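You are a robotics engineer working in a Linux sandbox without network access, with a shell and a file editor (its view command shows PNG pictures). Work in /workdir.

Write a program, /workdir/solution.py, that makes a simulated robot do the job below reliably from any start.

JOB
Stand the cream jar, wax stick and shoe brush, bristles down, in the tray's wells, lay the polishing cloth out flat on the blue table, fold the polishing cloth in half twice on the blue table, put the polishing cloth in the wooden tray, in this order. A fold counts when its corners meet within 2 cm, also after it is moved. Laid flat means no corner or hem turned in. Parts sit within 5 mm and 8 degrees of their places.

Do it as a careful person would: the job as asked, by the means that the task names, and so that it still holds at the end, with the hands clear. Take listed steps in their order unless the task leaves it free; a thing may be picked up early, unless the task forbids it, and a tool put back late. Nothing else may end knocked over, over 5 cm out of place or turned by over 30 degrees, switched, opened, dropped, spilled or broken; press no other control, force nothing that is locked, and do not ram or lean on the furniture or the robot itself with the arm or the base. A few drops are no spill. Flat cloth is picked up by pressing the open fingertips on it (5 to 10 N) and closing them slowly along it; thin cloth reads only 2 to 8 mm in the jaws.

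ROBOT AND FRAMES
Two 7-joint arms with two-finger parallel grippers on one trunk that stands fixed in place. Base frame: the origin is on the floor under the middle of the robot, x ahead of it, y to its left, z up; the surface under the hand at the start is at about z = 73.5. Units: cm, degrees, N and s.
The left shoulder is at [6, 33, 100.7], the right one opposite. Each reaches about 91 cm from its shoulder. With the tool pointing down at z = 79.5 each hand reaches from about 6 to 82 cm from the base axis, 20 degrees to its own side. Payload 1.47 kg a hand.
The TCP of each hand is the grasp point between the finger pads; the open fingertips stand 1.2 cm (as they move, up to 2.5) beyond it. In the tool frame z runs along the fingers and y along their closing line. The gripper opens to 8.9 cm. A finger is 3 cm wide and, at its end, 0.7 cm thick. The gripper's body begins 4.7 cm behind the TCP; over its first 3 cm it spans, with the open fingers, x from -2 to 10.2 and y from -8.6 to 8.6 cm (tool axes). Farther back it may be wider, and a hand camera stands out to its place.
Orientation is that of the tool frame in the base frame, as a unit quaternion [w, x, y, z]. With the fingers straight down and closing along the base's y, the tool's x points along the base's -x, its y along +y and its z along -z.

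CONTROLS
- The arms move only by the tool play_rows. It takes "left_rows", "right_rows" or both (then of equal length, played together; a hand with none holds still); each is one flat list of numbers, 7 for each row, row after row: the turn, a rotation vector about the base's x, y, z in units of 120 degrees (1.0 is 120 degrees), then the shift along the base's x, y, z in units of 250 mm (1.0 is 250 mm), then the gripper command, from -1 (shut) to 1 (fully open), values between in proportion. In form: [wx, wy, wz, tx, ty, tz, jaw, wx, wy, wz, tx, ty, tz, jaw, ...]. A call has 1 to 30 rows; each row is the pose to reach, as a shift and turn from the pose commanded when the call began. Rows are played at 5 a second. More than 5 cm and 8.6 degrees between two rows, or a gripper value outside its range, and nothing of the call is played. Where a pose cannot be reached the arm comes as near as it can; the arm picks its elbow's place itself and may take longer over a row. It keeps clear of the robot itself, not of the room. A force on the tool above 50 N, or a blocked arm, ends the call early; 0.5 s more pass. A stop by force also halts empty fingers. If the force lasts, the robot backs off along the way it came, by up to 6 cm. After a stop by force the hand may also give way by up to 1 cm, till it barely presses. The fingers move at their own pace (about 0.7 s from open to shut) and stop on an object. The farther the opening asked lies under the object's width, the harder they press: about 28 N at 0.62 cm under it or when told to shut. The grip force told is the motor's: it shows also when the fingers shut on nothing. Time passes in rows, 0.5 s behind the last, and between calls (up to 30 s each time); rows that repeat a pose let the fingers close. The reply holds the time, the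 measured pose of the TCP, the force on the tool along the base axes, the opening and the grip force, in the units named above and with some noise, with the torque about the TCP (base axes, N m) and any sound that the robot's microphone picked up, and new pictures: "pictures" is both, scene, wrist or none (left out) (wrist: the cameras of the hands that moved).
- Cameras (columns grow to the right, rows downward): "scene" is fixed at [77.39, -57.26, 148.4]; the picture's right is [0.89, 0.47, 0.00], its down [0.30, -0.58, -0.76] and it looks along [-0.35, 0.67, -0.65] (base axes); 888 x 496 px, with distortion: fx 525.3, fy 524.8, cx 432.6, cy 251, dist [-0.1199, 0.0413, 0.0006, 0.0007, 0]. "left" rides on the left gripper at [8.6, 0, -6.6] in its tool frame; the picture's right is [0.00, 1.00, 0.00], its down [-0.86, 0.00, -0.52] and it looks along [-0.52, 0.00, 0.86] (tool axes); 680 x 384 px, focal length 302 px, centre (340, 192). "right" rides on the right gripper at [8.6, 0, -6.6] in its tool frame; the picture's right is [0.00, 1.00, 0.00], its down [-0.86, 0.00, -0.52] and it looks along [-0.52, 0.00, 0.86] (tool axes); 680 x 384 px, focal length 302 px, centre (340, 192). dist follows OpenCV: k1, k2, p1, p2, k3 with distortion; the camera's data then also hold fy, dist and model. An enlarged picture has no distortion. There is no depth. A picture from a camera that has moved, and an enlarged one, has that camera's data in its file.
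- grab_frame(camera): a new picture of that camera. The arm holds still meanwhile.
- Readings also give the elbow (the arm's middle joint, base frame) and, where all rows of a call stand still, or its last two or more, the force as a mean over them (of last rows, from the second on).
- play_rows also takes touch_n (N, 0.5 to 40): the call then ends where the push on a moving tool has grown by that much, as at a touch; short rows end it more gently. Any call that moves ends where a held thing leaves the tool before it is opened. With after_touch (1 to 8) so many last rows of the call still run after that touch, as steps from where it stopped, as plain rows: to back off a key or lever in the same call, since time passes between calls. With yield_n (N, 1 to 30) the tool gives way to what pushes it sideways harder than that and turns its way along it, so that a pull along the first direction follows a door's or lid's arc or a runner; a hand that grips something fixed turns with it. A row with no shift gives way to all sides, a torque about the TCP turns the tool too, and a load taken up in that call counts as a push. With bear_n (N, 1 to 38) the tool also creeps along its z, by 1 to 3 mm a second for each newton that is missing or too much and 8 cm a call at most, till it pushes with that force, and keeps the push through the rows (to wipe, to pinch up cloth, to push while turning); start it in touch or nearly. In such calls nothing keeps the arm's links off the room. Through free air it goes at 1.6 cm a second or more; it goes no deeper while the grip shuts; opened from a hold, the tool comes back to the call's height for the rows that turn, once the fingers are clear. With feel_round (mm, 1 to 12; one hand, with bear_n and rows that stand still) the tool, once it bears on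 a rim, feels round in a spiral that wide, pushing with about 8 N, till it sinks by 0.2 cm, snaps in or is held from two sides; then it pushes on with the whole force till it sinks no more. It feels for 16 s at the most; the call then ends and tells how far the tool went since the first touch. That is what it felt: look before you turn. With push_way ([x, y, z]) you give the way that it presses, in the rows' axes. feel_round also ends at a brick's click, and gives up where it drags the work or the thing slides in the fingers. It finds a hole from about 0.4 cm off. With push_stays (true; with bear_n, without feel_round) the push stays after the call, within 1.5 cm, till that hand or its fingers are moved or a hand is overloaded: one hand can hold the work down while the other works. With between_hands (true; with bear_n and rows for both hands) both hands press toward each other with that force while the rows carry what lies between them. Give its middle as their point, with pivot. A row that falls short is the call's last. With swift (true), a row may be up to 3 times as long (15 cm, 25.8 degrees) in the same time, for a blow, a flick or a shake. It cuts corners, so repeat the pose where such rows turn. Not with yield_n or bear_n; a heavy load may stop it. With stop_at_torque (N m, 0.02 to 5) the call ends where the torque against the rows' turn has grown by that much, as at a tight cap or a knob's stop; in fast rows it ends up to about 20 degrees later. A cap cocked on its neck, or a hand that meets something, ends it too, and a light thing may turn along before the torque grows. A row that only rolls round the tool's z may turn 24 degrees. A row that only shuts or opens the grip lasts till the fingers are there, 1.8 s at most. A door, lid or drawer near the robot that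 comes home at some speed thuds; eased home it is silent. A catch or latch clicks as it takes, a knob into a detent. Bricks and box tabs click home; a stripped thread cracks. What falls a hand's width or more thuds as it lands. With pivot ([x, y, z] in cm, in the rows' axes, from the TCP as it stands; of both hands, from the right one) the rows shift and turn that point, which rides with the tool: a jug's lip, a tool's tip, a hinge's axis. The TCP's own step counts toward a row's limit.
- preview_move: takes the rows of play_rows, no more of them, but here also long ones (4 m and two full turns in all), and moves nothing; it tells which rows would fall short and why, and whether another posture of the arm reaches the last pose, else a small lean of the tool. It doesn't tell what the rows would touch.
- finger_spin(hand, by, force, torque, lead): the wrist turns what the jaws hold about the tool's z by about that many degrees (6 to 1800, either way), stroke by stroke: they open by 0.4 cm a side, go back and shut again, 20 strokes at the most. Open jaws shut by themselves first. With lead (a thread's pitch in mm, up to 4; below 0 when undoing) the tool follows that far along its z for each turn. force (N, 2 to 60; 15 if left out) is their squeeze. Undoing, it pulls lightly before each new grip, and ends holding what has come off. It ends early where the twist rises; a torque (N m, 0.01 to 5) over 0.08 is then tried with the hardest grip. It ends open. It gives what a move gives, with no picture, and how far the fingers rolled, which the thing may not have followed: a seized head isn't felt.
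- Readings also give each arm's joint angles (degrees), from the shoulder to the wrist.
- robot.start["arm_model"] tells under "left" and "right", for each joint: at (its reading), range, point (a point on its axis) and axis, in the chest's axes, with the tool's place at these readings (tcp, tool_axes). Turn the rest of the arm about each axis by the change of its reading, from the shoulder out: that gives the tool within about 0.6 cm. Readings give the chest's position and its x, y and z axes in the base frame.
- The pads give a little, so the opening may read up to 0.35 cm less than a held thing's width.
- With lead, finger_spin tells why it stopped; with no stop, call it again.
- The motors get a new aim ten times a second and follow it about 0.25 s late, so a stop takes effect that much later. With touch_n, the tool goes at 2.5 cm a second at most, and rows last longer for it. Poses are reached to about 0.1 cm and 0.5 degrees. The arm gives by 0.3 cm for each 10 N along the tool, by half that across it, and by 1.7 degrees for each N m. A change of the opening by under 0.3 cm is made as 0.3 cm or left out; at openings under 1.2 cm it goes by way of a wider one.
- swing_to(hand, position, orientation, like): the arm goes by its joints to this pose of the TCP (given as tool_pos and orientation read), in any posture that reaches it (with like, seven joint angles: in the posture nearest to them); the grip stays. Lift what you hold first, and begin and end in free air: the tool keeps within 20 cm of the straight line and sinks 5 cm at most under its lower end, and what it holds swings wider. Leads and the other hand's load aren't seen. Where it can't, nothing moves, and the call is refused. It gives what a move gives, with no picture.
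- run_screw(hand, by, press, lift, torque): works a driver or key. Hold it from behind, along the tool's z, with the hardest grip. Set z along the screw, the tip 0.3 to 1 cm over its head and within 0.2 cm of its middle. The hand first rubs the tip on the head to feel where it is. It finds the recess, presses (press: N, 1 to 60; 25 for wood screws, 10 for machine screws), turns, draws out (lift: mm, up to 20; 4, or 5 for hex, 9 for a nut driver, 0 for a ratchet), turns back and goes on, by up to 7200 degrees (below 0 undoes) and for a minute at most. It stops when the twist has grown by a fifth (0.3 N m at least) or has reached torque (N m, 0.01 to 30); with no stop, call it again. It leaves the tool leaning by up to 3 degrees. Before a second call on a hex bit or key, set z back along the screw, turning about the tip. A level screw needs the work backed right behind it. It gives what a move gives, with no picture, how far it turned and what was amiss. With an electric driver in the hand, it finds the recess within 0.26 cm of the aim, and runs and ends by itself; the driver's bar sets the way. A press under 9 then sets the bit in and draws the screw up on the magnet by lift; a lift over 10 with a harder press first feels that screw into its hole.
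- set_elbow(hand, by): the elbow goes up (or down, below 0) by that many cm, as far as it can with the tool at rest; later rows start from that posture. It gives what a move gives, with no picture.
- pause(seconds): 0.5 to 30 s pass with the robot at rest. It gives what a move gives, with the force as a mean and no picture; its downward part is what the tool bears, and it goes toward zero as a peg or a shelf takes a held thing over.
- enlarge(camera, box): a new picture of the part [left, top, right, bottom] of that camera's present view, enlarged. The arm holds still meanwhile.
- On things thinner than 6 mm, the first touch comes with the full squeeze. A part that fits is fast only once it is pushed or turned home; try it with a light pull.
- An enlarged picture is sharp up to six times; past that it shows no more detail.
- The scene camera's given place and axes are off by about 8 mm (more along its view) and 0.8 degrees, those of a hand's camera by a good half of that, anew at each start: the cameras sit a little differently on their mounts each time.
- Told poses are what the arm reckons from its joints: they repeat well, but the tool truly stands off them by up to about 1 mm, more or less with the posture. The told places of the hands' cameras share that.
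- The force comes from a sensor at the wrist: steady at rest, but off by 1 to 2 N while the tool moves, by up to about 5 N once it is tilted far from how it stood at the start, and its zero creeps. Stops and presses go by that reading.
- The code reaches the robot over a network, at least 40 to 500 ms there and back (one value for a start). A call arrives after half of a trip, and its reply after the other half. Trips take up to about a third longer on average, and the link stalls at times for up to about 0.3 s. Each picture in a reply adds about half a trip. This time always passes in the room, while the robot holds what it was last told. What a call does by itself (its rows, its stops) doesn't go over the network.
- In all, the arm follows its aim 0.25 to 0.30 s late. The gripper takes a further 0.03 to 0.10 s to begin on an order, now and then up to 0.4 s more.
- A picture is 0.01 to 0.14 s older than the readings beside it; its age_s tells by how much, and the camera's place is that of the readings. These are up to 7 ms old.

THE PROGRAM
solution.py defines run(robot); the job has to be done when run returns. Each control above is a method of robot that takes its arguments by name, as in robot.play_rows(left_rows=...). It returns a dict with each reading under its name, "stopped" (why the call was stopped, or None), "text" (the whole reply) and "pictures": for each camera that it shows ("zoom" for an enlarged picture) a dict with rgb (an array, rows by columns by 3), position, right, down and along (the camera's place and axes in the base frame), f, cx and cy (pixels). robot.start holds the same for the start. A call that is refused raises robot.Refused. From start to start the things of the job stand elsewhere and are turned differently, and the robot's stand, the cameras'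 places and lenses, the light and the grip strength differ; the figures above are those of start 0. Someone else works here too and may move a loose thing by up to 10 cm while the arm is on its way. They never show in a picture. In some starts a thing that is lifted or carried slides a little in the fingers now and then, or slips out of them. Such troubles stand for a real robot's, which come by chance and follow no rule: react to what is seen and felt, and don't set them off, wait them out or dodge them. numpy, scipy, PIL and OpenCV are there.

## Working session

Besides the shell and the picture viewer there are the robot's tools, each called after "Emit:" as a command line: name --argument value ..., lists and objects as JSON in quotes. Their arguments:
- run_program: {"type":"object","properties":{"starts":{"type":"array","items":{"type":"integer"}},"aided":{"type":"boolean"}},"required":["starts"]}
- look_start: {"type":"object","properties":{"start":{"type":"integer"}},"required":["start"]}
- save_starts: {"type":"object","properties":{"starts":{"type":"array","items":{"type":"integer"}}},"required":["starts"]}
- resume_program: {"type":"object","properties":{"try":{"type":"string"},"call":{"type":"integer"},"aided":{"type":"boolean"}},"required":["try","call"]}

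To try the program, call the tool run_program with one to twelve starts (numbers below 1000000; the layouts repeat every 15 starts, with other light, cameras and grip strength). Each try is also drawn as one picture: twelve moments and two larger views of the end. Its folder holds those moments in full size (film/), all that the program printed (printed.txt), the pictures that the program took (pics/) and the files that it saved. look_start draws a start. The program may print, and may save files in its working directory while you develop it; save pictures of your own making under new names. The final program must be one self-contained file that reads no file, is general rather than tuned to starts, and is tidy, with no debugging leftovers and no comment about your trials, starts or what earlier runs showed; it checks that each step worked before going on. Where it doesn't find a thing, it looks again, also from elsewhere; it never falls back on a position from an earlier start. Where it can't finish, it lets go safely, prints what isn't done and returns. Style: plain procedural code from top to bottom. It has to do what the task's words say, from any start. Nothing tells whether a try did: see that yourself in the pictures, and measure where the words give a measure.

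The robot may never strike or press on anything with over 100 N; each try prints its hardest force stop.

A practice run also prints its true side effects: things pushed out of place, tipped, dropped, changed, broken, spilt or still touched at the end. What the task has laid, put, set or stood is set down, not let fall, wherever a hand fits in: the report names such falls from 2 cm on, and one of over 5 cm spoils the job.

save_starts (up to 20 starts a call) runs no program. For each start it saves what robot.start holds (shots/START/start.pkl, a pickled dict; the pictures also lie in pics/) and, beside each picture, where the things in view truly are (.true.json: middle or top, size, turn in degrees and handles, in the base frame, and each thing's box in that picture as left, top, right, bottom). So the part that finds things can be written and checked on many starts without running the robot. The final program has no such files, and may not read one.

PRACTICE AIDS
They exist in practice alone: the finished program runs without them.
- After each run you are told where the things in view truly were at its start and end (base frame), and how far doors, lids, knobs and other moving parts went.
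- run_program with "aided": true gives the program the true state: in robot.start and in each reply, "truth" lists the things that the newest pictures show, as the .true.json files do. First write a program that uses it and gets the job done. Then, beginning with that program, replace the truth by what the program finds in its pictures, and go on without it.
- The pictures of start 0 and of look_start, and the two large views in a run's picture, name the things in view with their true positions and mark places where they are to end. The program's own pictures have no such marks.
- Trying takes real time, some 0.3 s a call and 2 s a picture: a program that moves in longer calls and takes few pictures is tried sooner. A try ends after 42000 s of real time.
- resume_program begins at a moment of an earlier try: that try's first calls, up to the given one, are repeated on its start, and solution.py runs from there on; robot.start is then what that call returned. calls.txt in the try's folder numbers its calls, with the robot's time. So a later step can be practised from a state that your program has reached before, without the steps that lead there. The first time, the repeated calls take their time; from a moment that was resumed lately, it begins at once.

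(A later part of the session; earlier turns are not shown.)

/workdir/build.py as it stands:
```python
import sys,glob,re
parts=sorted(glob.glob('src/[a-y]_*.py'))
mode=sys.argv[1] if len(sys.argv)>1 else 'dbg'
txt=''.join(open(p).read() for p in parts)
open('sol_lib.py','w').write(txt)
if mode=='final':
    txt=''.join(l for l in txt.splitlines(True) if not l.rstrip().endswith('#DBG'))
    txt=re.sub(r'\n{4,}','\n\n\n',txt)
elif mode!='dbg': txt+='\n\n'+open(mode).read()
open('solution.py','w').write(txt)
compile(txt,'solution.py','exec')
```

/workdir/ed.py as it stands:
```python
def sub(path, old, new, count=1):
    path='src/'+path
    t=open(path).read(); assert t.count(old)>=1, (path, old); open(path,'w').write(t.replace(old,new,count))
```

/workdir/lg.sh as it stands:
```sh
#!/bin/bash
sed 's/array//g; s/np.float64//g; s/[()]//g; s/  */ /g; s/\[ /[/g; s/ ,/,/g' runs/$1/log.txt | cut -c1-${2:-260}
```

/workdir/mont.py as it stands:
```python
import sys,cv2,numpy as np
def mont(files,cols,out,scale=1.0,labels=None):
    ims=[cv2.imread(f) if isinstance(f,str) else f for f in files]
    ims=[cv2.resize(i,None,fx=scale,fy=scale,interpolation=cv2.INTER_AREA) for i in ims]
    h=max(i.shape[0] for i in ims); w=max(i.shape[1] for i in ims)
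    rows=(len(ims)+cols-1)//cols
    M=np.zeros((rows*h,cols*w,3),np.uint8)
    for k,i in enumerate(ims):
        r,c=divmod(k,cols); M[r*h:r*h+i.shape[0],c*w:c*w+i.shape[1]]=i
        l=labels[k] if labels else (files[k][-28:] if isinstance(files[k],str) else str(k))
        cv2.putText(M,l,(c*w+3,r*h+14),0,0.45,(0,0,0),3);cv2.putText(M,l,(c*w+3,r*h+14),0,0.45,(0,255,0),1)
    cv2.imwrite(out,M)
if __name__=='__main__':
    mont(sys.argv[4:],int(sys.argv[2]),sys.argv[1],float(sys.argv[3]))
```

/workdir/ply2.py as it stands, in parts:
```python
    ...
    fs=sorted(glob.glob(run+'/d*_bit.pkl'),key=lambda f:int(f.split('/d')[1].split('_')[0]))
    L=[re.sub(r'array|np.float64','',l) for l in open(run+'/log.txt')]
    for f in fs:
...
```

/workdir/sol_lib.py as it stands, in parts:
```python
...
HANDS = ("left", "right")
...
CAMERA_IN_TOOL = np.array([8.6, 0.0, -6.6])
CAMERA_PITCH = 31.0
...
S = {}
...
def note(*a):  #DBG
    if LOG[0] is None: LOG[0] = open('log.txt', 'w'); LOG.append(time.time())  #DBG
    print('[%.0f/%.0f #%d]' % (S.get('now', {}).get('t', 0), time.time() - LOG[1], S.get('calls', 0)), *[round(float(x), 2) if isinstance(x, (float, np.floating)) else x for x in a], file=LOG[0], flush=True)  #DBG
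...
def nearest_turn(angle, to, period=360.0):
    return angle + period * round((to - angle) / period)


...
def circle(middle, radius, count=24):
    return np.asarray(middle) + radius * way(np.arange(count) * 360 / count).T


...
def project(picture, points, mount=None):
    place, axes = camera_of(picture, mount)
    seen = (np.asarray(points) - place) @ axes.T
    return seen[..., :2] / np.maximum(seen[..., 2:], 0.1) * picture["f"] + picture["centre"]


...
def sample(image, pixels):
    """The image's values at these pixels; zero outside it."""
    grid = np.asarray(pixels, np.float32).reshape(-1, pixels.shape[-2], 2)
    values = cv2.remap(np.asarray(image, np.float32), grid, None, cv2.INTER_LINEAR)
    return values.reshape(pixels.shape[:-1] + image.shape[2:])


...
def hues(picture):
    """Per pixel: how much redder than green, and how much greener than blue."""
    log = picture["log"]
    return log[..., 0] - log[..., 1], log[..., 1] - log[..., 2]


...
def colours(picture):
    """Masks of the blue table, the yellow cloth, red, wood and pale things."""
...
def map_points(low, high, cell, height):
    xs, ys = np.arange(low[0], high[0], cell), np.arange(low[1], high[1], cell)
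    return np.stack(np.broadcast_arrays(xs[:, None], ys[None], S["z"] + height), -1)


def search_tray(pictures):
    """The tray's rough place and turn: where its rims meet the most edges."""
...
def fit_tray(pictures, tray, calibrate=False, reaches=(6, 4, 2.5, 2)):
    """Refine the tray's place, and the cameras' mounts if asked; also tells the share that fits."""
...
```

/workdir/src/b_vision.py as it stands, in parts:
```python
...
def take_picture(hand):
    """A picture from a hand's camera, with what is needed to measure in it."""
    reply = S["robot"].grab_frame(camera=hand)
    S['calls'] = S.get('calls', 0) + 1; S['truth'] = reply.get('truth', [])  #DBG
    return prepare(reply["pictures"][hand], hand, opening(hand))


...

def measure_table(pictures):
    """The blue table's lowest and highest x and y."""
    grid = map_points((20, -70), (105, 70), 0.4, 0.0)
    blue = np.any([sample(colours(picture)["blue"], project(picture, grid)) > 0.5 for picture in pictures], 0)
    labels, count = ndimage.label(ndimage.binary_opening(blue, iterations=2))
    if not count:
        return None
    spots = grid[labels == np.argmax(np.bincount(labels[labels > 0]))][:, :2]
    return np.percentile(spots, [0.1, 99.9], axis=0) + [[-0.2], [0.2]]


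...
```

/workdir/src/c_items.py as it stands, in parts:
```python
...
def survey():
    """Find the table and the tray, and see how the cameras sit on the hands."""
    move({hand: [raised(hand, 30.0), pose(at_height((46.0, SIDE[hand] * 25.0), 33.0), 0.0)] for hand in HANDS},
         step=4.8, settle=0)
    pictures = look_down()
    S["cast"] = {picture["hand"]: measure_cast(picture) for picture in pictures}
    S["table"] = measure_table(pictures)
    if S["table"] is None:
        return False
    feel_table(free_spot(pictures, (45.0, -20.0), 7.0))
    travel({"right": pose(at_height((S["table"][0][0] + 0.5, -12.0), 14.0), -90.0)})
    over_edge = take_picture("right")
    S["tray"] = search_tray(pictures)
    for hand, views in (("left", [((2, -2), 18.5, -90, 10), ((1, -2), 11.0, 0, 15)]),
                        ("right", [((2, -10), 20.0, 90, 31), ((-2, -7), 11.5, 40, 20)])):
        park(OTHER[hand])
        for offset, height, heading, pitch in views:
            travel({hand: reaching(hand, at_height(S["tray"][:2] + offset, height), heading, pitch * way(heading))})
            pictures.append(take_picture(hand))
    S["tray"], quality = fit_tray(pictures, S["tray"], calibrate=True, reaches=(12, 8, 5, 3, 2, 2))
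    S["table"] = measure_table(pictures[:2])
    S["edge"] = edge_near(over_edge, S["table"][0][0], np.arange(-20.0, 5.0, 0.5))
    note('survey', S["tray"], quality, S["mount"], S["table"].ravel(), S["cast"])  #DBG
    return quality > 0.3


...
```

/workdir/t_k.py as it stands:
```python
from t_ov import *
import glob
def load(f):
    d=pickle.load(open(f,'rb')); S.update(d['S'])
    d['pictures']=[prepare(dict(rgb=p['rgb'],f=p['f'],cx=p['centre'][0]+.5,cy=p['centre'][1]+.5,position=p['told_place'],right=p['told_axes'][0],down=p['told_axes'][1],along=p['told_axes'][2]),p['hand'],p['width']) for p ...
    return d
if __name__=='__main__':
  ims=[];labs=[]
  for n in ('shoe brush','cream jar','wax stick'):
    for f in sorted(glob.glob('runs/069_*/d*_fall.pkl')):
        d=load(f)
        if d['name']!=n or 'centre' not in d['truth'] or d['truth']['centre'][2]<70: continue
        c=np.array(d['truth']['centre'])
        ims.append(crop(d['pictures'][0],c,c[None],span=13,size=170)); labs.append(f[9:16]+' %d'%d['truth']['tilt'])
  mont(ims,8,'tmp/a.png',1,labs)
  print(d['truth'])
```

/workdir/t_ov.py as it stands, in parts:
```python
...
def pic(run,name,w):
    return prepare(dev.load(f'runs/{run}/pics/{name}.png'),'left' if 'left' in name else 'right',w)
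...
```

View /workdir/tmp/a.png

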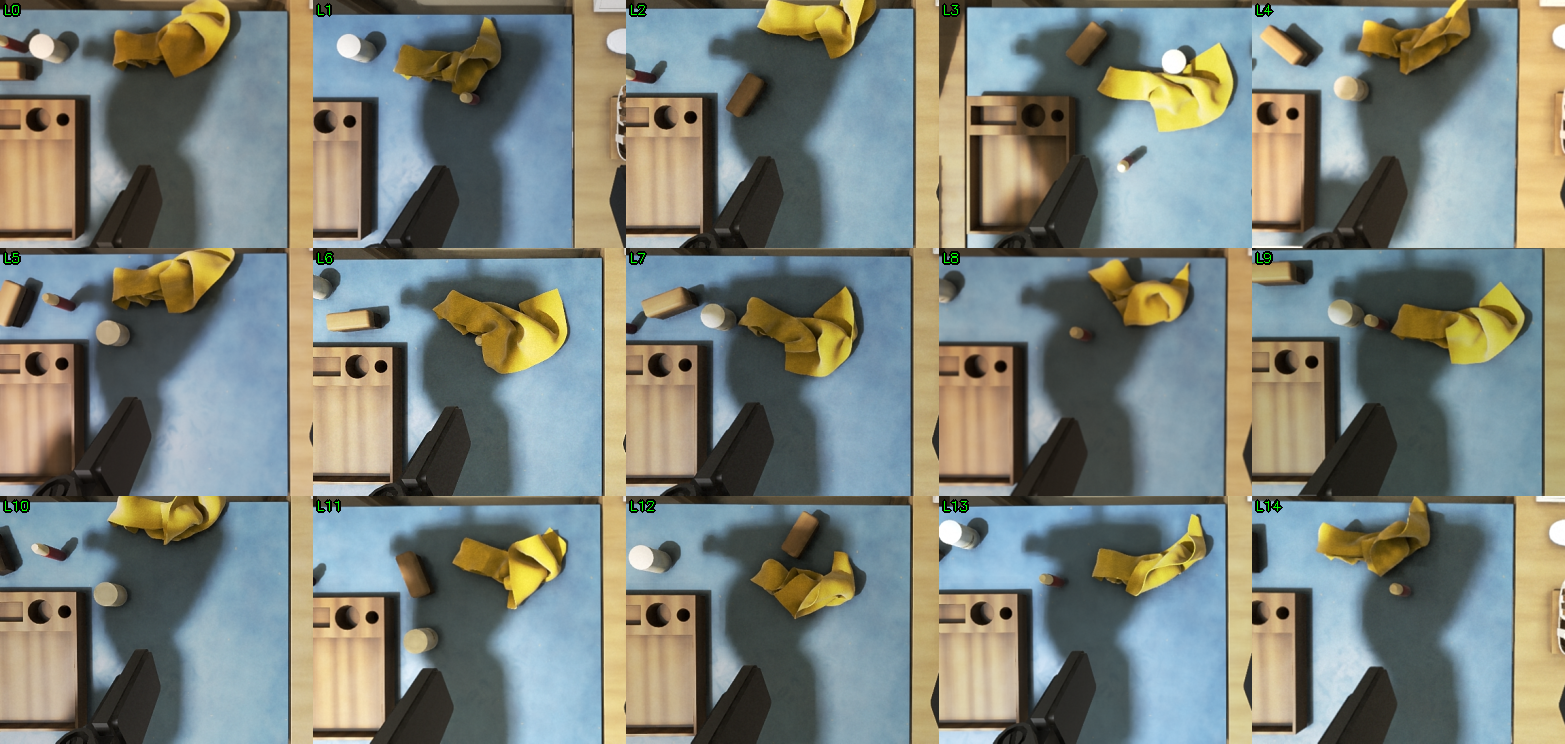

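```bash
cd /workdir && cat > t_lb.py <<'E'
import sys,glob
from t_k import *
fs=sorted(glob.glob('runs/%s_*/d*_bit.pkl'%sys.argv[1]),key=lambda f:(f.split('/d')[0],int(f.split('/d')[1].split('_')[0])))
R=[]
for f in fs:
    d=load(f); c=np.array(d['truth'][0]); near=c[c[:,0]<40]; strip=c[:,0].max()>55
    out=[]
    for p in d['pictures'][::-1 if strip else 1]:
        tip=d['tips'][p['hand']]
        for m in (0.3,0.45,0.6):
            grid=map_points(tip[:2]-[2.0+m,4.0],tip[:2]+[-m,4.0],0.05,0.0)
            out.append(sample(colours(p)['cloth'],project(p,grid)).sum()*0.0025)
        out.append(p['width'])
    R.append((out[1],f.split('start')[1][:-8],'strip' if strip else 'sq   ','%.1f'%(near[:,2].min()-73.5),np.round(out,2)))
for r in sorted(R,key=lambda r:r[0]): print(*r[1:])
E
python3 t_lb.py 080
```

```text
31/d228 strip 2.7 [0.01 0.   0.   0.27 0.   0.   0.   0.23]
31/d312 sq    2.7 [0.01 0.   0.   0.42 0.   0.   0.   0.42]
34/d176 strip 3.0 [0.01 0.   0.   0.24 0.   0.   0.   0.28]
35/d481 strip 3.0 [0.   0.   0.   0.27 0.   0.   0.   0.27]
35/d740 strip 2.9 [0.   0.   0.   0.27 0.   0.   0.   0.24]
35/d797 sq    2.6 [0.09 0.   0.   0.41 0.01 0.   0.   0.41]
35/d1096 strip 3.0 [0.   0.   0.   0.27 0.   0.   0.   0.27]
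35/d1193 sq    2.7 [0.34 0.   0.   0.53 0.09 0.   0.   0.53]
37/d442 strip 1.2 [0.01 0.   0.   0.28 0.   0.   0.   0.2 ]
42/d377 strip 2.9 [0.   0.   0.   0.29 0.02 0.   0.   0.29]
42/d844 sq    2.8 [0.04 0.   0.   0.32 0.   0.   0.   0.4 ]
43/d250 strip 3.0 [0.   0.   0.   0.25 1.44 1.37 1.31 0.11]
43/d481 strip 2.9 [0.   0.   0.   0.25 0.   0.   0.   0.25]
44/d265 strip 2.9 [0.  0.  0.  0.3 0.  0.  0.  0.3]
44/d458 strip 2.5 [0.   0.   0.   0.22 0.01 0.   0.   0.3 ]
34/d220 sq    2.7 [0.04 0.   0.   0.4  0.01 0.   0.   0.4 ]
30/d373 sq    2.7 [0.02 0.   0.   0.4  0.49 0.28 0.15 0.4 ]
42/d804 sq    2.7 [0.05 0.   0.   0.36 0.05 0.   0.   0.4 ]
31/d489 strip 2.7 [0.13 0.01 0.   0.27 0.   0.   0.   0.19]
42/d884 sq    2.7 [0.06 0.01 0.   0.32 0.   0.   0.   0.4 ]
32/d683 strip 1.3 [0.06 0.01 0.01 0.21 0.   0.   0.   0.27]
43/d575 sq    2.6 [0.16 0.02 0.   0.4  0.02 0.   0.   0.4 ]
42/d527 sq    2.6 [0.07 0.02 0.   0.4  0.   0.   0.   0.5 ]
32/d807 strip 0.0 [0.08 0.08 0.08 0.21 0.   0.   0.   0.27]
44/d592 sq    2.1 [0.22 0.08 0.03 0.41 0.02 0.   0.   0.41]
44/d322 sq    2.6 [0.23 0.1  0.02 0.44 0.06 0.   0.   0.44]
42/d760 strip 0.1 [0.56 0.36 0.16 0.22 0.   0.   0.   0.25]
43/d525 sq    2.1 [0.5  0.37 0.26 0.32 0.   0.   0.   0.4 ]
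42/d195 strip 0.3 [0.51 0.47 0.45 0.22 1.07 0.89 0.74 0.22]
30/d223 strip 2.9 [0.68 0.54 0.4  0.28 0.   0.   0.   0.24]
35/d538 sq    -0.2 [0.66 0.66 0.66 0.32 0.24 0.17 0.1  0.36]
44/d502 sq    0.8 [0.84 0.82 0.73 0.3  0.02 0.   0.   0.44]
32/d963 strip 0.0 [0.95 0.86 0.77 0.21 0.   0.   0.   0.27]
31/d623 sq    -0.6 [0.87 0.9  0.9  0.34 0.   0.   0.   0.42]
35/d1153 sq    0.2 [1.02 0.93 0.85 0.27 0.82 0.73 0.64 0.27]
30/d725 strip 0.1 [1.2  0.97 0.74 0.16 0.   0.   0.   0.24]
42/d434 sq    -0.1 [1.04 0.98 0.92 0.32 0.14 0.08 0.04 0.36]
31/d533 sq    -1.0 [0.91 1.03 1.18 0.3  0.   0.   0.   0.42]
31/d583 sq    -0.1 [0.81 1.07 1.32 0.3  0.   0.   0.   0.42]
35/d578 sq    0.5 [1.07 1.24 1.2  0.36 0.06 0.   0.   0.44]
35/d618 sq    0.5 [1.1  1.28 1.28 0.36 0.   0.   0.   0.44]
37/d499 sq    0.1 [1.48 1.3  1.12 0.2  0.63 0.5  0.38 0.25]
37/d602 sq    0.1 [1.53 1.35 1.17 0.2  0.5  0.37 0.24 0.25]
42/d474 sq    0.0 [1.47 1.37 1.27 0.32 0.   0.   0.   0.4 ]
44/d552 sq    0.4 [1.54 1.39 1.24 0.18 0.01 0.   0.   0.41]
37/d565 sq    0.2 [1.56 1.41 1.26 0.15 0.03 0.   0.   0.4 ]
30/d293 sq    0.1 [1.6  1.51 1.43 0.   0.43 0.25 0.1  0.4 ]
30/d1070 strip -0.3 [1.79 1.61 1.43 0.16 0.   0.   0.   0.24]
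31/d272 sq    0.3 [1.85 1.73 1.61 0.34 0.   0.   0.   0.42]
30/d333 sq    0.4 [1.85 2.04 2.08 0.32 0.38 0.21 0.08 0.48]
41/d211 strip -0.3 [2.62 2.72 2.61 0.2  0.   0.   0.   0.2 ]
31/d764 strip -0.6 [2.77 3.12 3.44 0.19 0.   0.   0.   0.23]
```

```bash
cd /workdir && cat > t_lb.py <<'E'
import sys,glob
from t_k import *
fs=sorted(glob.glob('runs/%s_*/d*_bit.pkl'%sys.argv[1]),key=lambda f:(f.split('/d')[0],int(f.split('/d')[1].split('_')[0])))
R=[]
for f in fs:
    d=load(f); c=np.array(d['truth'][0]); near=c[c[:,0]<40]; strip=c[:,0].max()>55
    out=[]
    for p in d['pictures'][::-1 if strip else 1]:
        tip=d['tips'][p['hand']]
        Y=hues(p)[1]-S['cast'][p['hand']][1]
        g=lambda a,b,w:sample(Y,project(p,map_points(tip[:2]+[a,-w],tip[:2]+[b,w],0.05,0.0)))
        ref=np.percentile(g(1.5,4,4),80)
        for m in (0.45,0.6):
            out.append((g(-m-2.5,-m,4)>0.7*ref).sum()*0.0025)
        out+=[ref,p['width']]
    R.append((out[0],f.split('start')[1][:-8],'strip' if strip else 'sq   ','%.1f'%(near[:,2].min()-73.5),np.round(out,2)))
for r in sorted(R,key=lambda r:r[0])[8:36]: print(*r[1:])
E
python3 t_lb.py 080
```

```text
35/d740 strip 2.9 [0.   0.   0.9  0.27 0.   0.   0.81 0.24]
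35/d481 strip 3.0 [0.01 0.   0.89 0.27 0.   0.   0.88 0.27]
34/d176 strip 3.0 [0.03 0.   0.94 0.24 0.   0.   0.9  0.28]
32/d807 strip 0.0 [0.04 0.   0.96 0.21 0.   0.   0.78 0.27]
32/d683 strip 1.3 [0.04 0.   0.81 0.21 0.   0.   0.78 0.27]
44/d265 strip 2.9 [0.04 0.   0.78 0.3  0.21 0.   0.89 0.3 ]
35/d1096 strip 3.0 [0.05 0.   0.8  0.27 0.   0.   0.84 0.27]
42/d844 sq    2.8 [0.1  0.   0.77 0.32 0.   0.   0.98 0.4 ]
31/d312 sq    2.7 [0.12 0.   0.8  0.42 0.   0.   0.95 0.42]
35/d1193 sq    2.7 [0.13 0.01 0.81 0.53 0.   0.   0.92 0.53]
42/d884 sq    2.7 [0.14 0.   0.77 0.32 0.   0.   0.99 0.4 ]
30/d725 strip 0.1 [0.15 0.11 1.06 0.16 0.   0.   0.87 0.24]
35/d797 sq    2.6 [0.2  0.   0.75 0.41 0.03 0.   0.93 0.41]
42/d804 sq    2.7 [0.2  0.   0.74 0.36 0.   0.   0.99 0.4 ]
30/d373 sq    2.7 [0.22 0.   0.81 0.4  0.16 0.12 1.03 0.4 ]
42/d760 strip 0.1 [0.26 0.08 0.98 0.22 0.   0.   0.77 0.25]
42/d527 sq    2.6 [0.36 0.02 0.79 0.4  0.   0.   0.97 0.5 ]
44/d592 sq    2.1 [0.38 0.08 0.92 0.41 0.   0.   0.97 0.41]
43/d575 sq    2.6 [0.55 0.09 0.91 0.4  0.   0.   0.93 0.4 ]
31/d623 sq    -0.6 [0.58 0.53 0.91 0.34 0.   0.   0.94 0.42]
44/d322 sq    2.6 [0.58 0.11 0.9  0.44 0.   0.   0.93 0.44]
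42/d195 strip 0.3 [0.61 0.56 1.02 0.22 0.96 0.84 0.85 0.22]
31/d533 sq    -1.0 [0.82 0.78 0.91 0.3  0.   0.   0.87 0.42]
30/d223 strip 2.9 [0.86 0.74 0.88 0.28 0.02 0.   0.94 0.24]
42/d434 sq    -0.1 [0.92 0.66 0.82 0.32 0.05 0.   0.96 0.36]
43/d525 sq    2.1 [1.14 0.86 0.91 0.32 0.   0.   0.93 0.4 ]
32/d963 strip 0.0 [1.18 1.02 0.91 0.21 0.   0.   0.76 0.27]
30/d1070 strip -0.3 [1.26 1.13 0.95 0.16 0.   0.   0.81 0.24]
```

```bash
cd /workdir && cat > t_lb2.py <<'E'
from t_k import *
ims=[];labs=[]
for f in ('30/d223','32/d807','30/d725','42/d760','42/d195'):
    d=load('runs/080_start%s_bit.pkl'%f); p=d['pictures'][1]
    W,Y=[h-c for h,c in zip(hues(p),S['cast']['right'])]
    tip=d['tips']['right']; q=project(p,map_points(tip[:2]+[-3,-4],tip[:2]+[-.45,4],0.05,0))
    rgb=p['rgb'][...,::-1].copy(); cv2.polylines(rgb,[np.int32([q[0,0],q[0,-1],q[-1,-1],q[-1,0]])],True,(0,0,255))
    for im in (rgb,cv2.applyColorMap(np.uint8(np.clip(Y*200,0,255)),cv2.COLORMAP_JET),np.uint8(np.dstack([colours(p)['cloth']*255,colours(p)['cloth']*255,~p['clear']*255]))):
        ims.append(cv2.resize(im[150:320,270:440],None,fx=1.6,fy=1.6,interpolation=cv2.INTER_NEAREST)); labs.append(f)
mont(ims,6,'tmp/a.png',1,labs)
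E
python3 t_lb2.py
```

```text
(no output)
```

View /workdir/tmp/a.png

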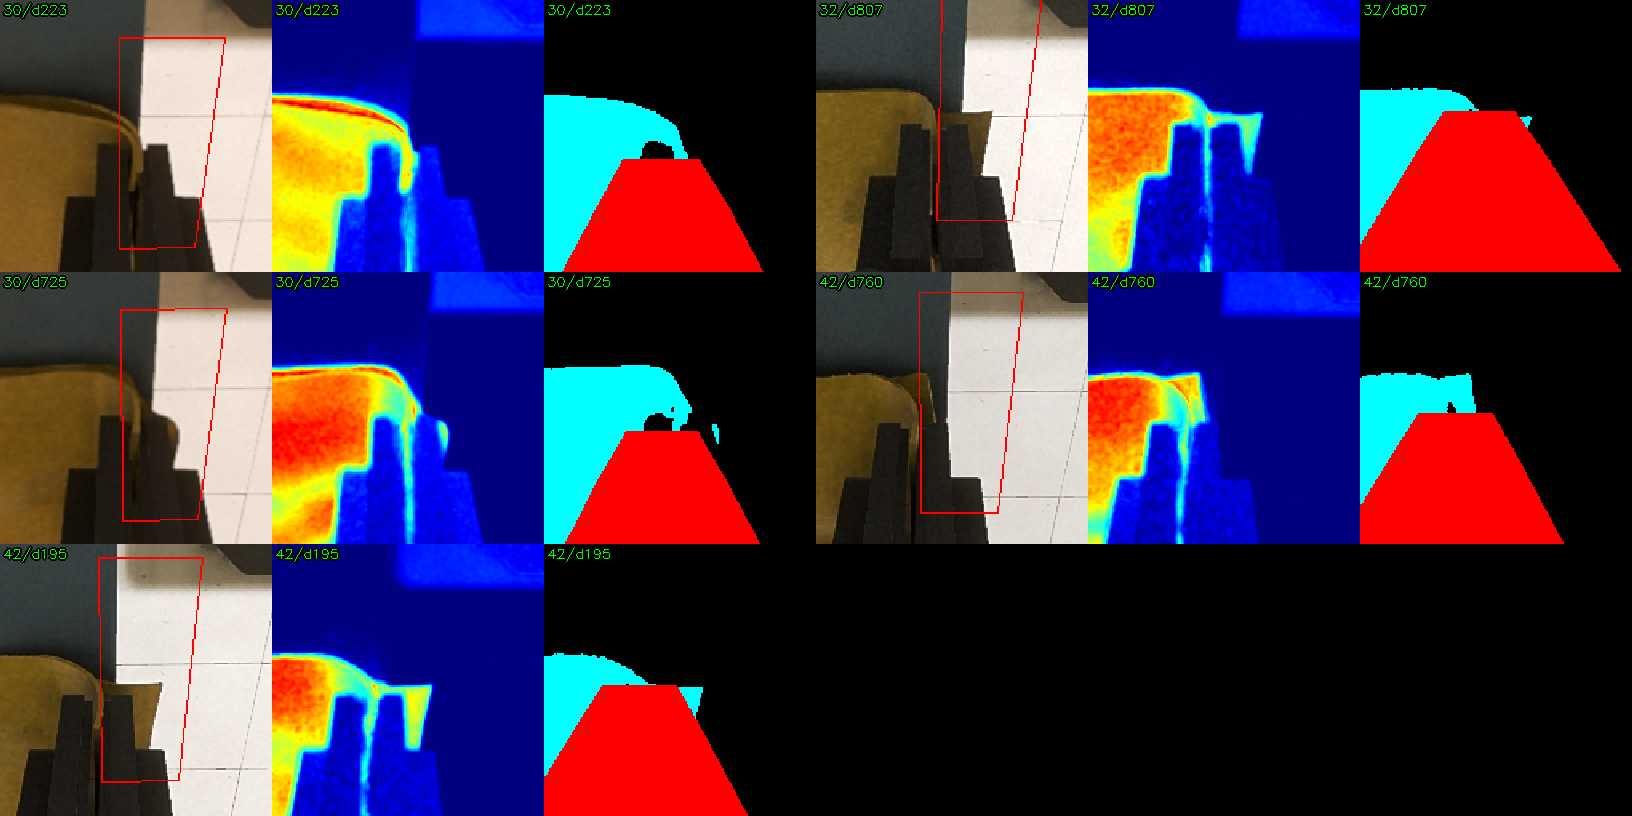

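```bash
cd /workdir && cat > t_lb3.py <<'E'
from t_k import *
ims=[];labs=[]
for r in (30,31,32,34,35,37,41,42,43,44):
    f=sorted(glob.glob('runs/080_start%d/d*_bit.pkl'%r))[0]
    d=load(f)
    for p in d['pictures']:
        right, down, along = p["told_axes"]
        sin, cos = np.sin(np.radians(CAMERA_PITCH)), np.cos(np.radians(CAMERA_PITCH))
        axes = np.array([-cos * down - sin * along, right, cos * along - sin * down])
        h=p['width']/2
        rgb=np.uint8(255*(p['rgb'][...,::-1]/255.)**.5)[200:300,290:390]
        rgb=cv2.resize(rgb,None,fx=2.2,fy=2.2,interpolation=cv2.INTER_CUBIC)
        for y in (-h-.7,-h,h,h+.7):
            q=(project(p,p['told_place']+(np.array([1.45,y,2.45])-CAMERA_IN_TOOL)@axes)-[290,200]+.5)*2.2
            cv2.circle(rgb,tuple(int(v) for v in q),2,(0,0,255),-1)
        ims.append(rgb); labs.append('%d %s'%(r,p['hand'])); print(r,p['hand'],S['mount'][p['hand']],p['centre'],round(p['f'],1))
mont(ims,7,'tmp/a.png',1,labs)
E
python3 t_lb3.py; ./lg.sh 080_start30 300 | grep "survey\|\] close \|\] hold\|in well"
```

```text
30 left [-0.06  0.27  0.44 -0.21 -0.24  0.14] [339.5 191.5] 301.7
30 right [-0.02 -1.18  0.04  1.93  0.47 -0.26] [339.5 191.5] 301.7
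31 left [-0.32 -0.19 -0.23  0.27 -0.34 -0.43] [339.5 191.5] 301.7
31 right [ 0.58 -0.27 -0.7  -0.43 -0.35 -0.48] [339.5 191.5] 301.7
32 left [-0.05 -0.12  0.06 -0.48  0.22  0.15] [339.5 191.5] 301.7
32 right [-0.17  0.36 -0.35 -0.36  0.07  0.06] [339.5 191.5] 301.7
34 left [-0.28  0.17 -1.09  0.32  0.69  0.04] [339.5 191.5] 301.7
34 right [-0.08  0.31 -0.39 -0.2   0.3   0.86] [339.5 191.5] 301.7
35 left [ 0.07  0.38 -0.14 -0.39  0.17  0.06] [339.5 191.5] 301.7
35 right [ 0.14  0.91  0.   -0.05  0.1  -0.15] [339.5 191.5] 301.7
37 left [-0.13 -0.44 -0.21 -0.25 -0.08 -0.32] [339.5 191.5] 301.7
37 right [ 0.19  0.52  0.02 -0.29 -0.31 -0.16] [339.5 191.5] 301.7
41 left [-0.2   0.23  0.31  0.11  0.14 -0.18] [339.5 191.5] 301.7
41 right [ 0.39 -0.29  0.89  0.18  0.22 -0.1 ] [339.5 191.5] 301.7
42 left [ 0.03 -0.36  0.47 -0.19 -0.04 -0.49] [339.5 191.5] 301.7
42 right [ 0.35 -0.46  0.07  0.37 -0.27 -0.11] [339.5 191.5] 301.7
43 left [0.12 0.36 0.11 0.03 0.23 0.03] [339.5 191.5] 301.7
43 right [ 0.19  0.41 -0.74 -0.43  0.37 -0.11] [339.5 191.5] 301.7
44 left [ 0.27  0.46  0.41  0.2   0.19 -0.08] [339.5 191.5] 301.7
44 right [ 0.15 -0.32  0.29 -0.08 -0.5   0.57] [339.5 191.5] 301.7
[41/27 #18] survey [51.97 20.04 -0.08] 0.76 {'left': [-0.06, 0.27, 0.44, -0.21, -0.24, 0.14], 'right': [-0.02, -1.18, 0.04, 1.93, 0.47, -0.26]} [34.2 -31.4 84.2 32.6] {'left': [0.02, 0.03], 'right': [0.05, 0.06]}
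[56/47 #24] close cream jar [75.21 15.12 75.5 ] 0.0 0.98 [75.2, 15.1, 75.5] -47.0
[57/49 #26] close cream jar [75.24 15.14 75.5 ] 0.0 0.97 [75.2, 15.1, 75.5] -47.0
[62/54 #29] hold [-0.02 0. 0. ] 1.0 [75.22 15.15 75.5 ] [75.2, 15.1, 75.5] 0
[76/73 #37] in well cream jar [0.09 -0. 0. ] 0.95 [61.8, 16.9, 76.1] 0
[90/89 #43] close wax stick [76.04 22.06 76.4 ] 0.0 0.94 [76.1, 22.1, 76.4] -179.0
[91/91 #45] close wax stick [76.04 22.1 76.4 ] 0.0 0.94 [76.1, 22.1, 76.4] -179.0
[98/98 #48] hold [-0.05 0. 0. ] 1.0 [75.99 22.12 76.4 ] [76.1, 22.1, 76.4] 0
[111/115 #56] in well wax stick [0.1 -0.09 0. ] 0.86 [61.8, 12.2, 77.0] 0
[125/130 #62] close shoe brush [70.99 23.96 75.25] 89.9 0.85 [71.0, 24.0, 75.2] -90.0
[126/132 #64] close shoe brush [70.99 23.93 75.25] 89.89 0.86 [71.0, 24.0, 75.2] -90.0
[132/138 #67] hold [-0. -0.05 0. ] 0.8 [70.94 23.88 75.25] [70.9, 24.0, 75.3] 0
[144/152 #75] in well shoe brush [0.04 0.22 0. ] 0.97 [61.8, 24.9, 75.8] 0
```

View /workdir/tmp/a.png

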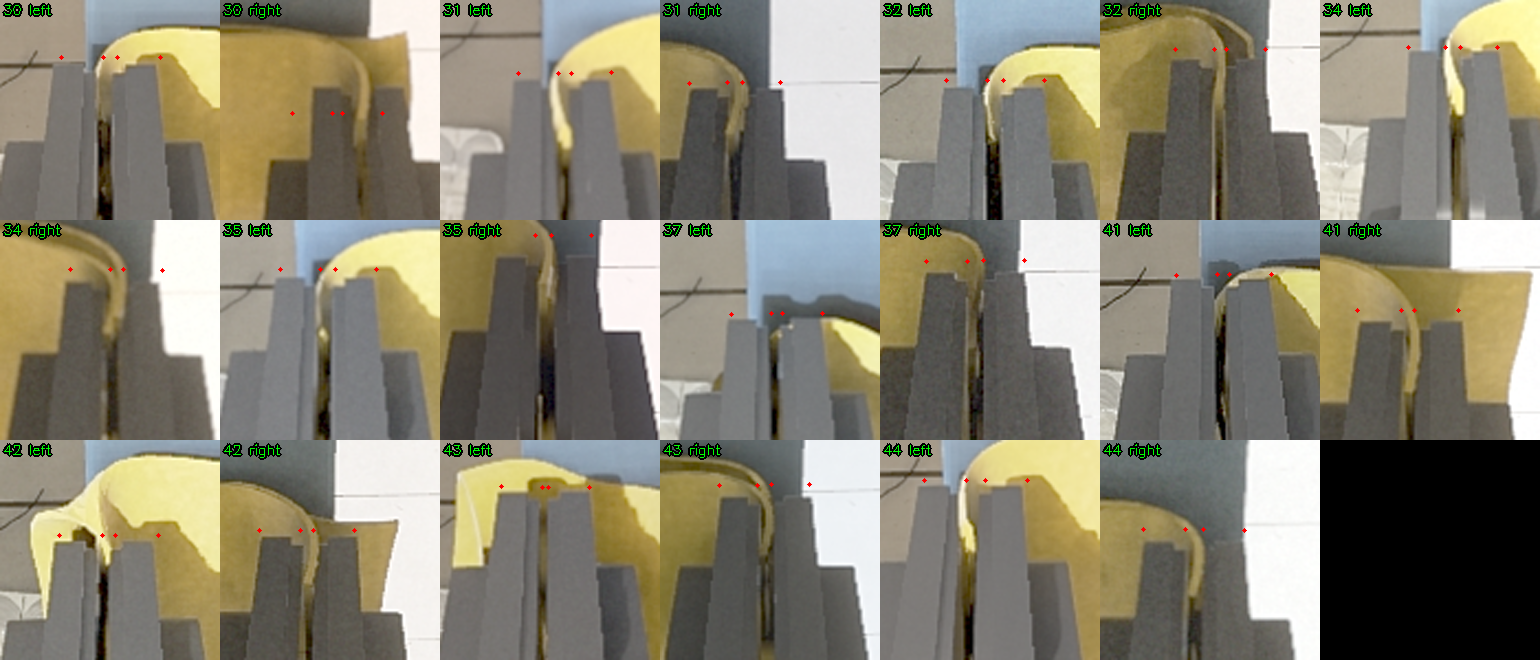

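```bash
cd /workdir && cat t_ov.py | head -30; cat runs/080_start30/pics/016_left.json | head -c 600; ls runs/080_start30/pics | head -24 | tr '\n' ' '; ls runs/062_start15/pics | head -22 | tr '\n' ' '
```

```text
import sol_lib as L, dev, time, numpy as np, cv2, pickle, json
from sol_lib import *
from mont import mont
L.note=lambda *a:print('  ',*a)
def state(run):
    S.update(pickle.load(open(f'runs/{run}/state.pkl','rb')))
def pic(run,name,w):
    return prepare(dev.load(f'runs/{run}/pics/{name}.png'),'left' if 'left' in name else 'right',w)
def crop(p,P,pts,span=9,size=500):
    u=project(p,P);sc=size/(span*p['f']/length(p['told_place']-P))
    im=cv2.warpAffine(p['rgb'][:,:,::-1],np.array([[sc,0,size/2-sc*u[0]],[0,sc,size/2-sc*u[1]]]),(size,size),flags=cv2.INTER_CUBIC)
    im=(255*(im/255.)**0.65).astype('u1')
    for v in project(p,pts): cv2.circle(im,tuple(np.round((v-u)*sc+size/2).astype(int)),1,(0,255,0),-1)
    return im
if __name__=='__main__':
  ims=[]
  for run,name,w,n,xy,yaw,z in [('007_start0','044_left',4.3,'cream jar',(70.6,8.4),0,0),('007_start0','104_left',3.4,'shoe brush',(71.1,24.0),90,0),('007_start0','038_left',6.8,'wax stick',(76.1,22.1),0,0),('007_start0','111_left',3.4,'wax stick',(76.1,22.1),0,0),('007_start0','040_left',6.8,'shoe brush',(71.0,24.0),90,0),('007_start0','100_left',5.8,'shoe brush',(71.0,24.0),90,0)]:
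    state(run);p=pic(run,name,w);f=(np.array([*xy,73.5+z]),about(UP,yaw))
    ims.append(crop(p,middle_of(n,f),silhouette(p,placed(THINGS[n]['hull'],f))[0],span=11 if 'brush' in n else 8))
  mont(ims,3,'tmp/a.png')
{"position": [53.63, 10.78, 100.0], "right": [-1.0, 0.0014, 0.0015], "down": [0.0018, 0.9323, 0.3616], "along": [-0.0009, 0.3616, -0.9323], "f": 301.7, "cx": 340.0, "cy": 192.0, "age_s": 0.022}000_left.json 000_left.png 000_right.json 000_right.png 000_scene.json 000_scene.png 004_left.json 004_left.png 005_right.json 005_right.png 012_right.json 012_right.png 016_left.json 016_left.png 018_left.json 018_left.png 022_right.json 022_right.png 025_right.json 025_right.png 029_left.json 029_left.png 030_right.json 030_right.png 000_left.json 000_left.png 000_right.json 000_right.png 000_scene.json 000_scene.png 005_left.json 005_left.png 006_right.json 006_right.png 015_left.json 015_left.png 018_left.json 018_left.png 022_right.json 022_right.png 024_right.json 024_right.png 027_left.json 027_left.png 028_right.json 028_right.png 
```

```bash
cd /workdir && cat > t_cal2.py <<'E'
from t_ov import *
import glob,sys,os
L.note=lambda *a:None
def survey_pics(run):
    fs=[os.path.basename(f)[:-4] for f in sorted(glob.glob(f'runs/{run}/pics/[0-9][0-9][0-9]_*t.png'))][2:]
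    if 'right' in fs[2]: del fs[2]
    S.update(z=73.5,mount=dict.fromkeys(HANDS,np.zeros(6)),cast=dict.fromkeys(HANDS,np.zeros(2)))
    return [pic(run,f,8.89) for f in fs[:6]]
if __name__=='__main__':
  for run in sorted(glob.glob('runs/080_*')+glob.glob('runs/062_*')+glob.glob('runs/069_*'))[int(sys.argv[1])::2]:
    run=run[5:]; P=survey_pics(run); t0=search_tray(P); out=[]
    for mode in (0,1):
        S['mount']=dict.fromkeys(HANDS,np.zeros(6)); t=t0
        if mode:
            t,q=fit_tray([P[i] for i in (0,1,2,4)],t,True,(14,10,6,4))
        t,q=fit_tray(P,t,True,(12,8,5,3,2,2))
        out.append((q,np.r_[S['mount']['left'],S['mount']['right']],[fit_tray([p],t,False,(2,))[1] for p in P]))
    print(run,'%.2f %.2f'%(out[0][0],out[1][0]),'diff %.2f'%np.abs(out[0][1]-out[1][1]).max(),np.round(out[1][2],2),out[1][1][6:] if np.abs(out[0][1]-out[1][1]).max()>.15 else '',flush=True)
E
export OMP_NUM_THREADS=1; (python3 t_cal2.py 0 > tmp/c0 &  python3 t_cal2.py 1 > tmp/c1; wait); sort tmp/c0 tmp/c1
```

```text
062_start15 0.94 0.94 diff 0.01 [0.99 0.88 0.97 0.87 0.97 0.88] 
062_start16 0.73 0.92 diff 1.91 [0.99 0.87 0.91 0.87 0.99 0.93] [ 0.02 -0.48 -0.63 -0.14 -0.06 -0.2 ]
062_start17 0.94 0.95 diff 0.00 [1.   0.88 0.95 0.9  0.98 0.92] 
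062_start18 0.84 0.83 diff 0.00 [0.99 0.9  0.89 0.86 0.91 0.84] 
062_start19 0.94 0.94 diff 0.00 [1.   0.84 0.97 0.9  0.96 0.93] 
062_start20 0.95 0.95 diff 0.01 [0.98 0.91 0.97 0.88 0.96 0.95] 
062_start21 0.94 0.95 diff 0.00 [1.   0.84 0.97 0.9  0.98 0.87] 
062_start22 0.79 0.78 diff 0.03 [0.98 0.87 0.96 0.93 0.58 0.47] 
062_start23 0.92 0.92 diff 0.01 [0.98 0.77 0.98 0.92 0.93 0.85] 
062_start24 0.92 0.93 diff 0.00 [0.97 0.85 0.95 0.92 0.97 0.89] 
062_start25 0.96 0.95 diff 0.02 [0.99 0.91 0.97 0.89 1.   0.93] 
062_start29 0.86 0.87 diff 0.01 [0.99 0.77 0.97 0.91 0.98 0.9 ] 
069_start0 0.94 0.94 diff 0.01 [0.99 0.89 0.96 0.92 0.98 0.9 ] 
069_start11 0.92 0.92 diff 0.00 [0.99 0.8  0.96 0.9  0.92 0.9 ] 
069_start2 0.93 0.93 diff 0.01 [0.99 0.85 0.93 0.91 0.97 0.92] 
069_start4 0.94 0.94 diff 0.00 [0.99 0.85 0.92 0.88 0.97 0.93] 
069_start5 0.95 0.95 diff 0.00 [0.99 0.92 0.98 0.9  0.99 0.9 ] 
069_start6 0.91 0.91 diff 0.00 [0.99 0.87 0.93 0.91 0.94 0.91] 
069_start7 0.93 0.93 diff 0.01 [0.99 0.92 0.91 0.87 0.97 0.92] 
069_start9 0.79 0.94 diff 1.51 [1.   0.85 0.96 0.86 0.98 0.91] [ 0.09  0.76 -1.06 -0.81 -0.2   0.21]
080_start30 0.76 0.93 diff 1.93 [1.   0.84 0.99 0.89 0.96 0.95] [-0.56 -0.24 -0.45 -0.07 -0.28  0.34]
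080_start31 0.94 0.94 diff 0.02 [0.97 0.84 0.96 0.88 0.95 0.97] 
080_start32 0.93 0.93 diff 0.02 [1.   0.9  0.99 0.86 0.94 0.87] 
080_start33 0.96 0.95 diff 0.01 [0.96 0.97 0.97 0.91 0.98 0.92] 
080_start34 0.88 0.89 diff 0.01 [0.98 0.76 0.91 0.88 0.94 0.87] 
080_start35 0.95 0.95 diff 0.01 [1.   0.95 0.98 0.87 0.97 0.87] 
080_start36 0.92 0.92 diff 0.01 [0.97 0.84 0.95 0.87 1.   0.88] 
080_start37 0.94 0.94 diff 0.01 [0.98 0.92 0.95 0.88 0.99 0.91] 
080_start41 0.95 0.95 diff 0.01 [1.   0.88 0.97 0.89 0.98 0.89] 
080_start42 0.93 0.94 diff 0.01 [1.   0.9  0.94 0.87 0.99 0.87] 
080_start43 0.94 0.94 diff 0.00 [0.99 0.9  0.97 0.88 0.97 0.95] 
080_start44 0.92 0.92 diff 0.01 [1.   0.74 0.93 0.88 0.98 0.96] 
```

```bash
cd /workdir && cp -r src old/src081 && python3 - <<'E'
from ed import sub
sub('b_vision.py','''def measure_table(pictures):''','''def calibrate_camera(hand, pictures):
    """Find how a camera sits on its mount, from pictures of the tray that are ordered from far to near."""
    fits = []
    for shift in [np.zeros(2), *circle((0, 0), 0.6, 6), *circle((0, 0), 1.1, 8)]:
        S["mount"][hand] = np.append(shift, np.zeros(4))
        tray, _ = fit_tray(pictures[:-1], S["tray"], calibrate=True, reaches=(14, 10, 6, 4))
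        fits.append((fit_tray(pictures, tray, calibrate=True, reaches=(12, 8, 5, 3, 2))[1], S["mount"][hand]))
        if fits[-1][0] > 0.87:
            break
    note('calibrated', hand, [round(float(f[0]), 2) for f in fits])  #DBG
    S["mount"][hand] = max(fits, key=lambda fit: fit[0])[1]


def measure_table(pictures):''')
sub('c_items.py','''            pictures.append(take_picture(hand))
    S["tray"], quality = fit_tray(pictures, S["tray"], calibrate=True, reaches=(12, 8, 5, 3, 2, 2))''','''            pictures.append(take_picture(hand))
        calibrate_camera(hand, [picture for picture in pictures if picture["hand"] == hand])
    S["tray"], quality = fit_tray(pictures, fit_tray(pictures[:2], S["tray"], reaches=(10, 6, 4, 2))[0], calibrate=True)''')
E
python3 build.py; cat > t_cal3.py <<'E'
from t_cal2 import *
N=[]
L.note=lambda *a:N.append(len(a[2])) if a[0]=='calibrated' else None
rng=np.random.default_rng(int(sys.argv[1]))
for run in sorted(glob.glob('runs/080_*')+glob.glob('runs/062_*')+glob.glob('runs/069_*'))[int(sys.argv[1])::2]:
    run=run[5:]; out=[]; N.clear()
    for mode in (0,1,1):
        P=survey_pics(run); off={h:mode*rng.normal(0,0.35,3) for h in HANDS}
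        for p in P: p['told_place']=p['told_place']-off[p['hand']]@p['told_axes']
        S['tray']=search_tray(P)
        for h in HANDS: calibrate_camera(h,[p for p in P if p['hand']==h])
        t,q=fit_tray(P, fit_tray(P[:2], S["tray"], reaches=(10, 6, 4, 2))[0], calibrate=True)
        out.append((q,np.r_[S['mount']['left'][:3]-off['left'],S['mount']['right'][:3]-off['right']]))
    print(run,np.round([o[0] for o in out],2),'diff',np.round([np.abs(o[1]-out[0][1]).max() for o in out[1:]],2),N,flush=True)
E
export OMP_NUM_THREADS=1; time (python3 t_cal3.py 0 > tmp/c0 &  python3 t_cal3.py 1 > tmp/c1; wait); sort tmp/c0 tmp/c1
```

```text
062_start15 [0.94 0.93 0.93] diff [0.   0.01] [1, 1, 1, 1, 1, 1]
062_start16 [0.92 0.92 0.92] diff [0. 0.] [1, 1, 1, 1, 1, 1]
062_start17 [0.94 0.95 0.94] diff [0.01 0.01] [1, 1, 1, 1, 1, 1]
062_start18 [0.84 0.84 0.84] diff [0. 0.] [1, 1, 4, 1, 1, 1]
062_start19 [0.93 0.93 0.93] diff [0. 0.] [1, 1, 1, 1, 1, 1]
062_start20 [0.95 0.95 0.95] diff [0. 0.] [1, 1, 1, 1, 1, 1]
062_start21 [0.95 0.95 0.94] diff [0. 0.] [1, 1, 1, 1, 1, 1]
062_start22 [0.93 0.93 0.94] diff [0. 0.] [1, 1, 1, 1, 1, 1]
062_start23 [0.92 0.92 0.92] diff [0. 0.] [1, 1, 1, 1, 1, 1]
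062_start24 [0.92 0.92 0.92] diff [0.01 0.  ] [1, 1, 1, 1, 1, 1]
062_start25 [0.96 0.95 0.96] diff [0. 0.] [1, 1, 1, 1, 1, 1]
062_start29 [0.87 0.87 0.87] diff [0.01 0.  ] [1, 1, 1, 1, 1, 1]
069_start0 [0.94 0.94 0.94] diff [0. 0.] [1, 1, 1, 3, 1, 1]
069_start11 [0.92 0.92 0.92] diff [0.01 0.  ] [1, 1, 1, 1, 1, 3]
069_start2 [0.94 0.22 0.2 ] diff [5.71 0.66] [1, 1, 15, 15, 15, 15]
069_start4 [0.93 0.93 0.93] diff [0. 0.] [1, 1, 1, 1, 1, 1]
069_start5 [0.95 0.95 0.95] diff [0. 0.] [1, 1, 1, 1, 1, 1]
069_start6 [0.9 0.9 0.9] diff [0.   0.01] [1, 1, 1, 1, 4, 1]
069_start7 [0.93 0.93 0.93] diff [0.01 0.01] [1, 1, 1, 1, 1, 1]
069_start9 [0.93 0.94 0.94] diff [0. 0.] [1, 1, 1, 1, 1, 1]
080_start30 [0.92 0.17 0.93] diff [1.27 0.  ] [1, 1, 15, 15, 1, 1]
080_start31 [0.94 0.94 0.94] diff [0. 0.] [1, 1, 1, 1, 1, 1]
080_start32 [0.93 0.93 0.93] diff [0.   0.01] [1, 1, 1, 1, 1, 1]
080_start33 [0.95 0.95 0.95] diff [0. 0.] [1, 1, 1, 1, 1, 1]
080_start34 [0.88 0.89 0.14] diff [0.   5.71] [1, 1, 1, 1, 15, 15]
080_start35 [0.95 0.95 0.95] diff [0.   0.01] [1, 1, 1, 1, 1, 1]
080_start36 [0.92 0.93 0.93] diff [0. 0.] [1, 1, 1, 1, 1, 1]
080_start37 [0.94 0.94 0.94] diff [0. 0.] [1, 1, 1, 1, 1, 1]
080_start41 [0.94 0.95 0.94] diff [0. 0.] [1, 1, 1, 1, 1, 1]
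080_start42 [0.94 0.94 0.94] diff [0. 0.] [1, 1, 1, 1, 1, 1]
080_start43 [0.94 0.93 0.94] diff [0. 0.] [1, 1, 1, 1, 1, 1]
080_start44 [0.92 0.92 0.92] diff [0. 0.] [1, 1, 1, 1, 1, 1]
real	1m46.171s
user	3m21.688s
sys	0m0.360s
```

```bash
cd /workdir && cat > t_cal4.py <<'E'
from t_cal2 import *
rng=np.random.default_rng(int(sys.argv[1])); bad=np.zeros(4,int); n=0
for run in sorted(glob.glob('runs/080_*')+glob.glob('runs/062_*')+glob.glob('runs/069_*'))[int(sys.argv[1])::2]:
    run=run[5:]
    for mode in range(4):
        P=survey_pics(run)[:2]; off={h:rng.normal(0,0.4,3) for h in HANDS}
        for p in P: p['told_place']=p['told_place']-off[p['hand']]@p['told_axes']
        a=search_tray(P); F=[fit_tray([p],search_tray([p]),reaches=(10,6,4,2.5)) for p in P]
        G=F+[fit_tray([p],f[0]+[0,0,180],reaches=(10,6,4,2.5)) for p,f in zip(P,F)]
        T=[a,F[0][0],max(F,key=lambda f:f[1])[0],max(G,key=lambda f:f[1])[0]]
        b=[abs(t[0]-52)>2 or abs(nearest_turn(t[2],0))>5 for t in T]; bad+=b; n+=1
        if any(b): print(run,a,[(f[0].round(),round(f[1],2)) for f in G])
print(bad,n)
E
export OMP_NUM_THREADS=1; time (python3 t_cal4.py 0 > tmp/c0 &  python3 t_cal4.py 1 > tmp/c1; wait); cat tmp/c0 tmp/c1 | sed 's/array//g;s/np.float64//g'
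```

```text
[0 0 0 0] 64
[0 0 0 0] 64
real	5m14.590s
user	10m20.026s
sys	0m1.054s
```

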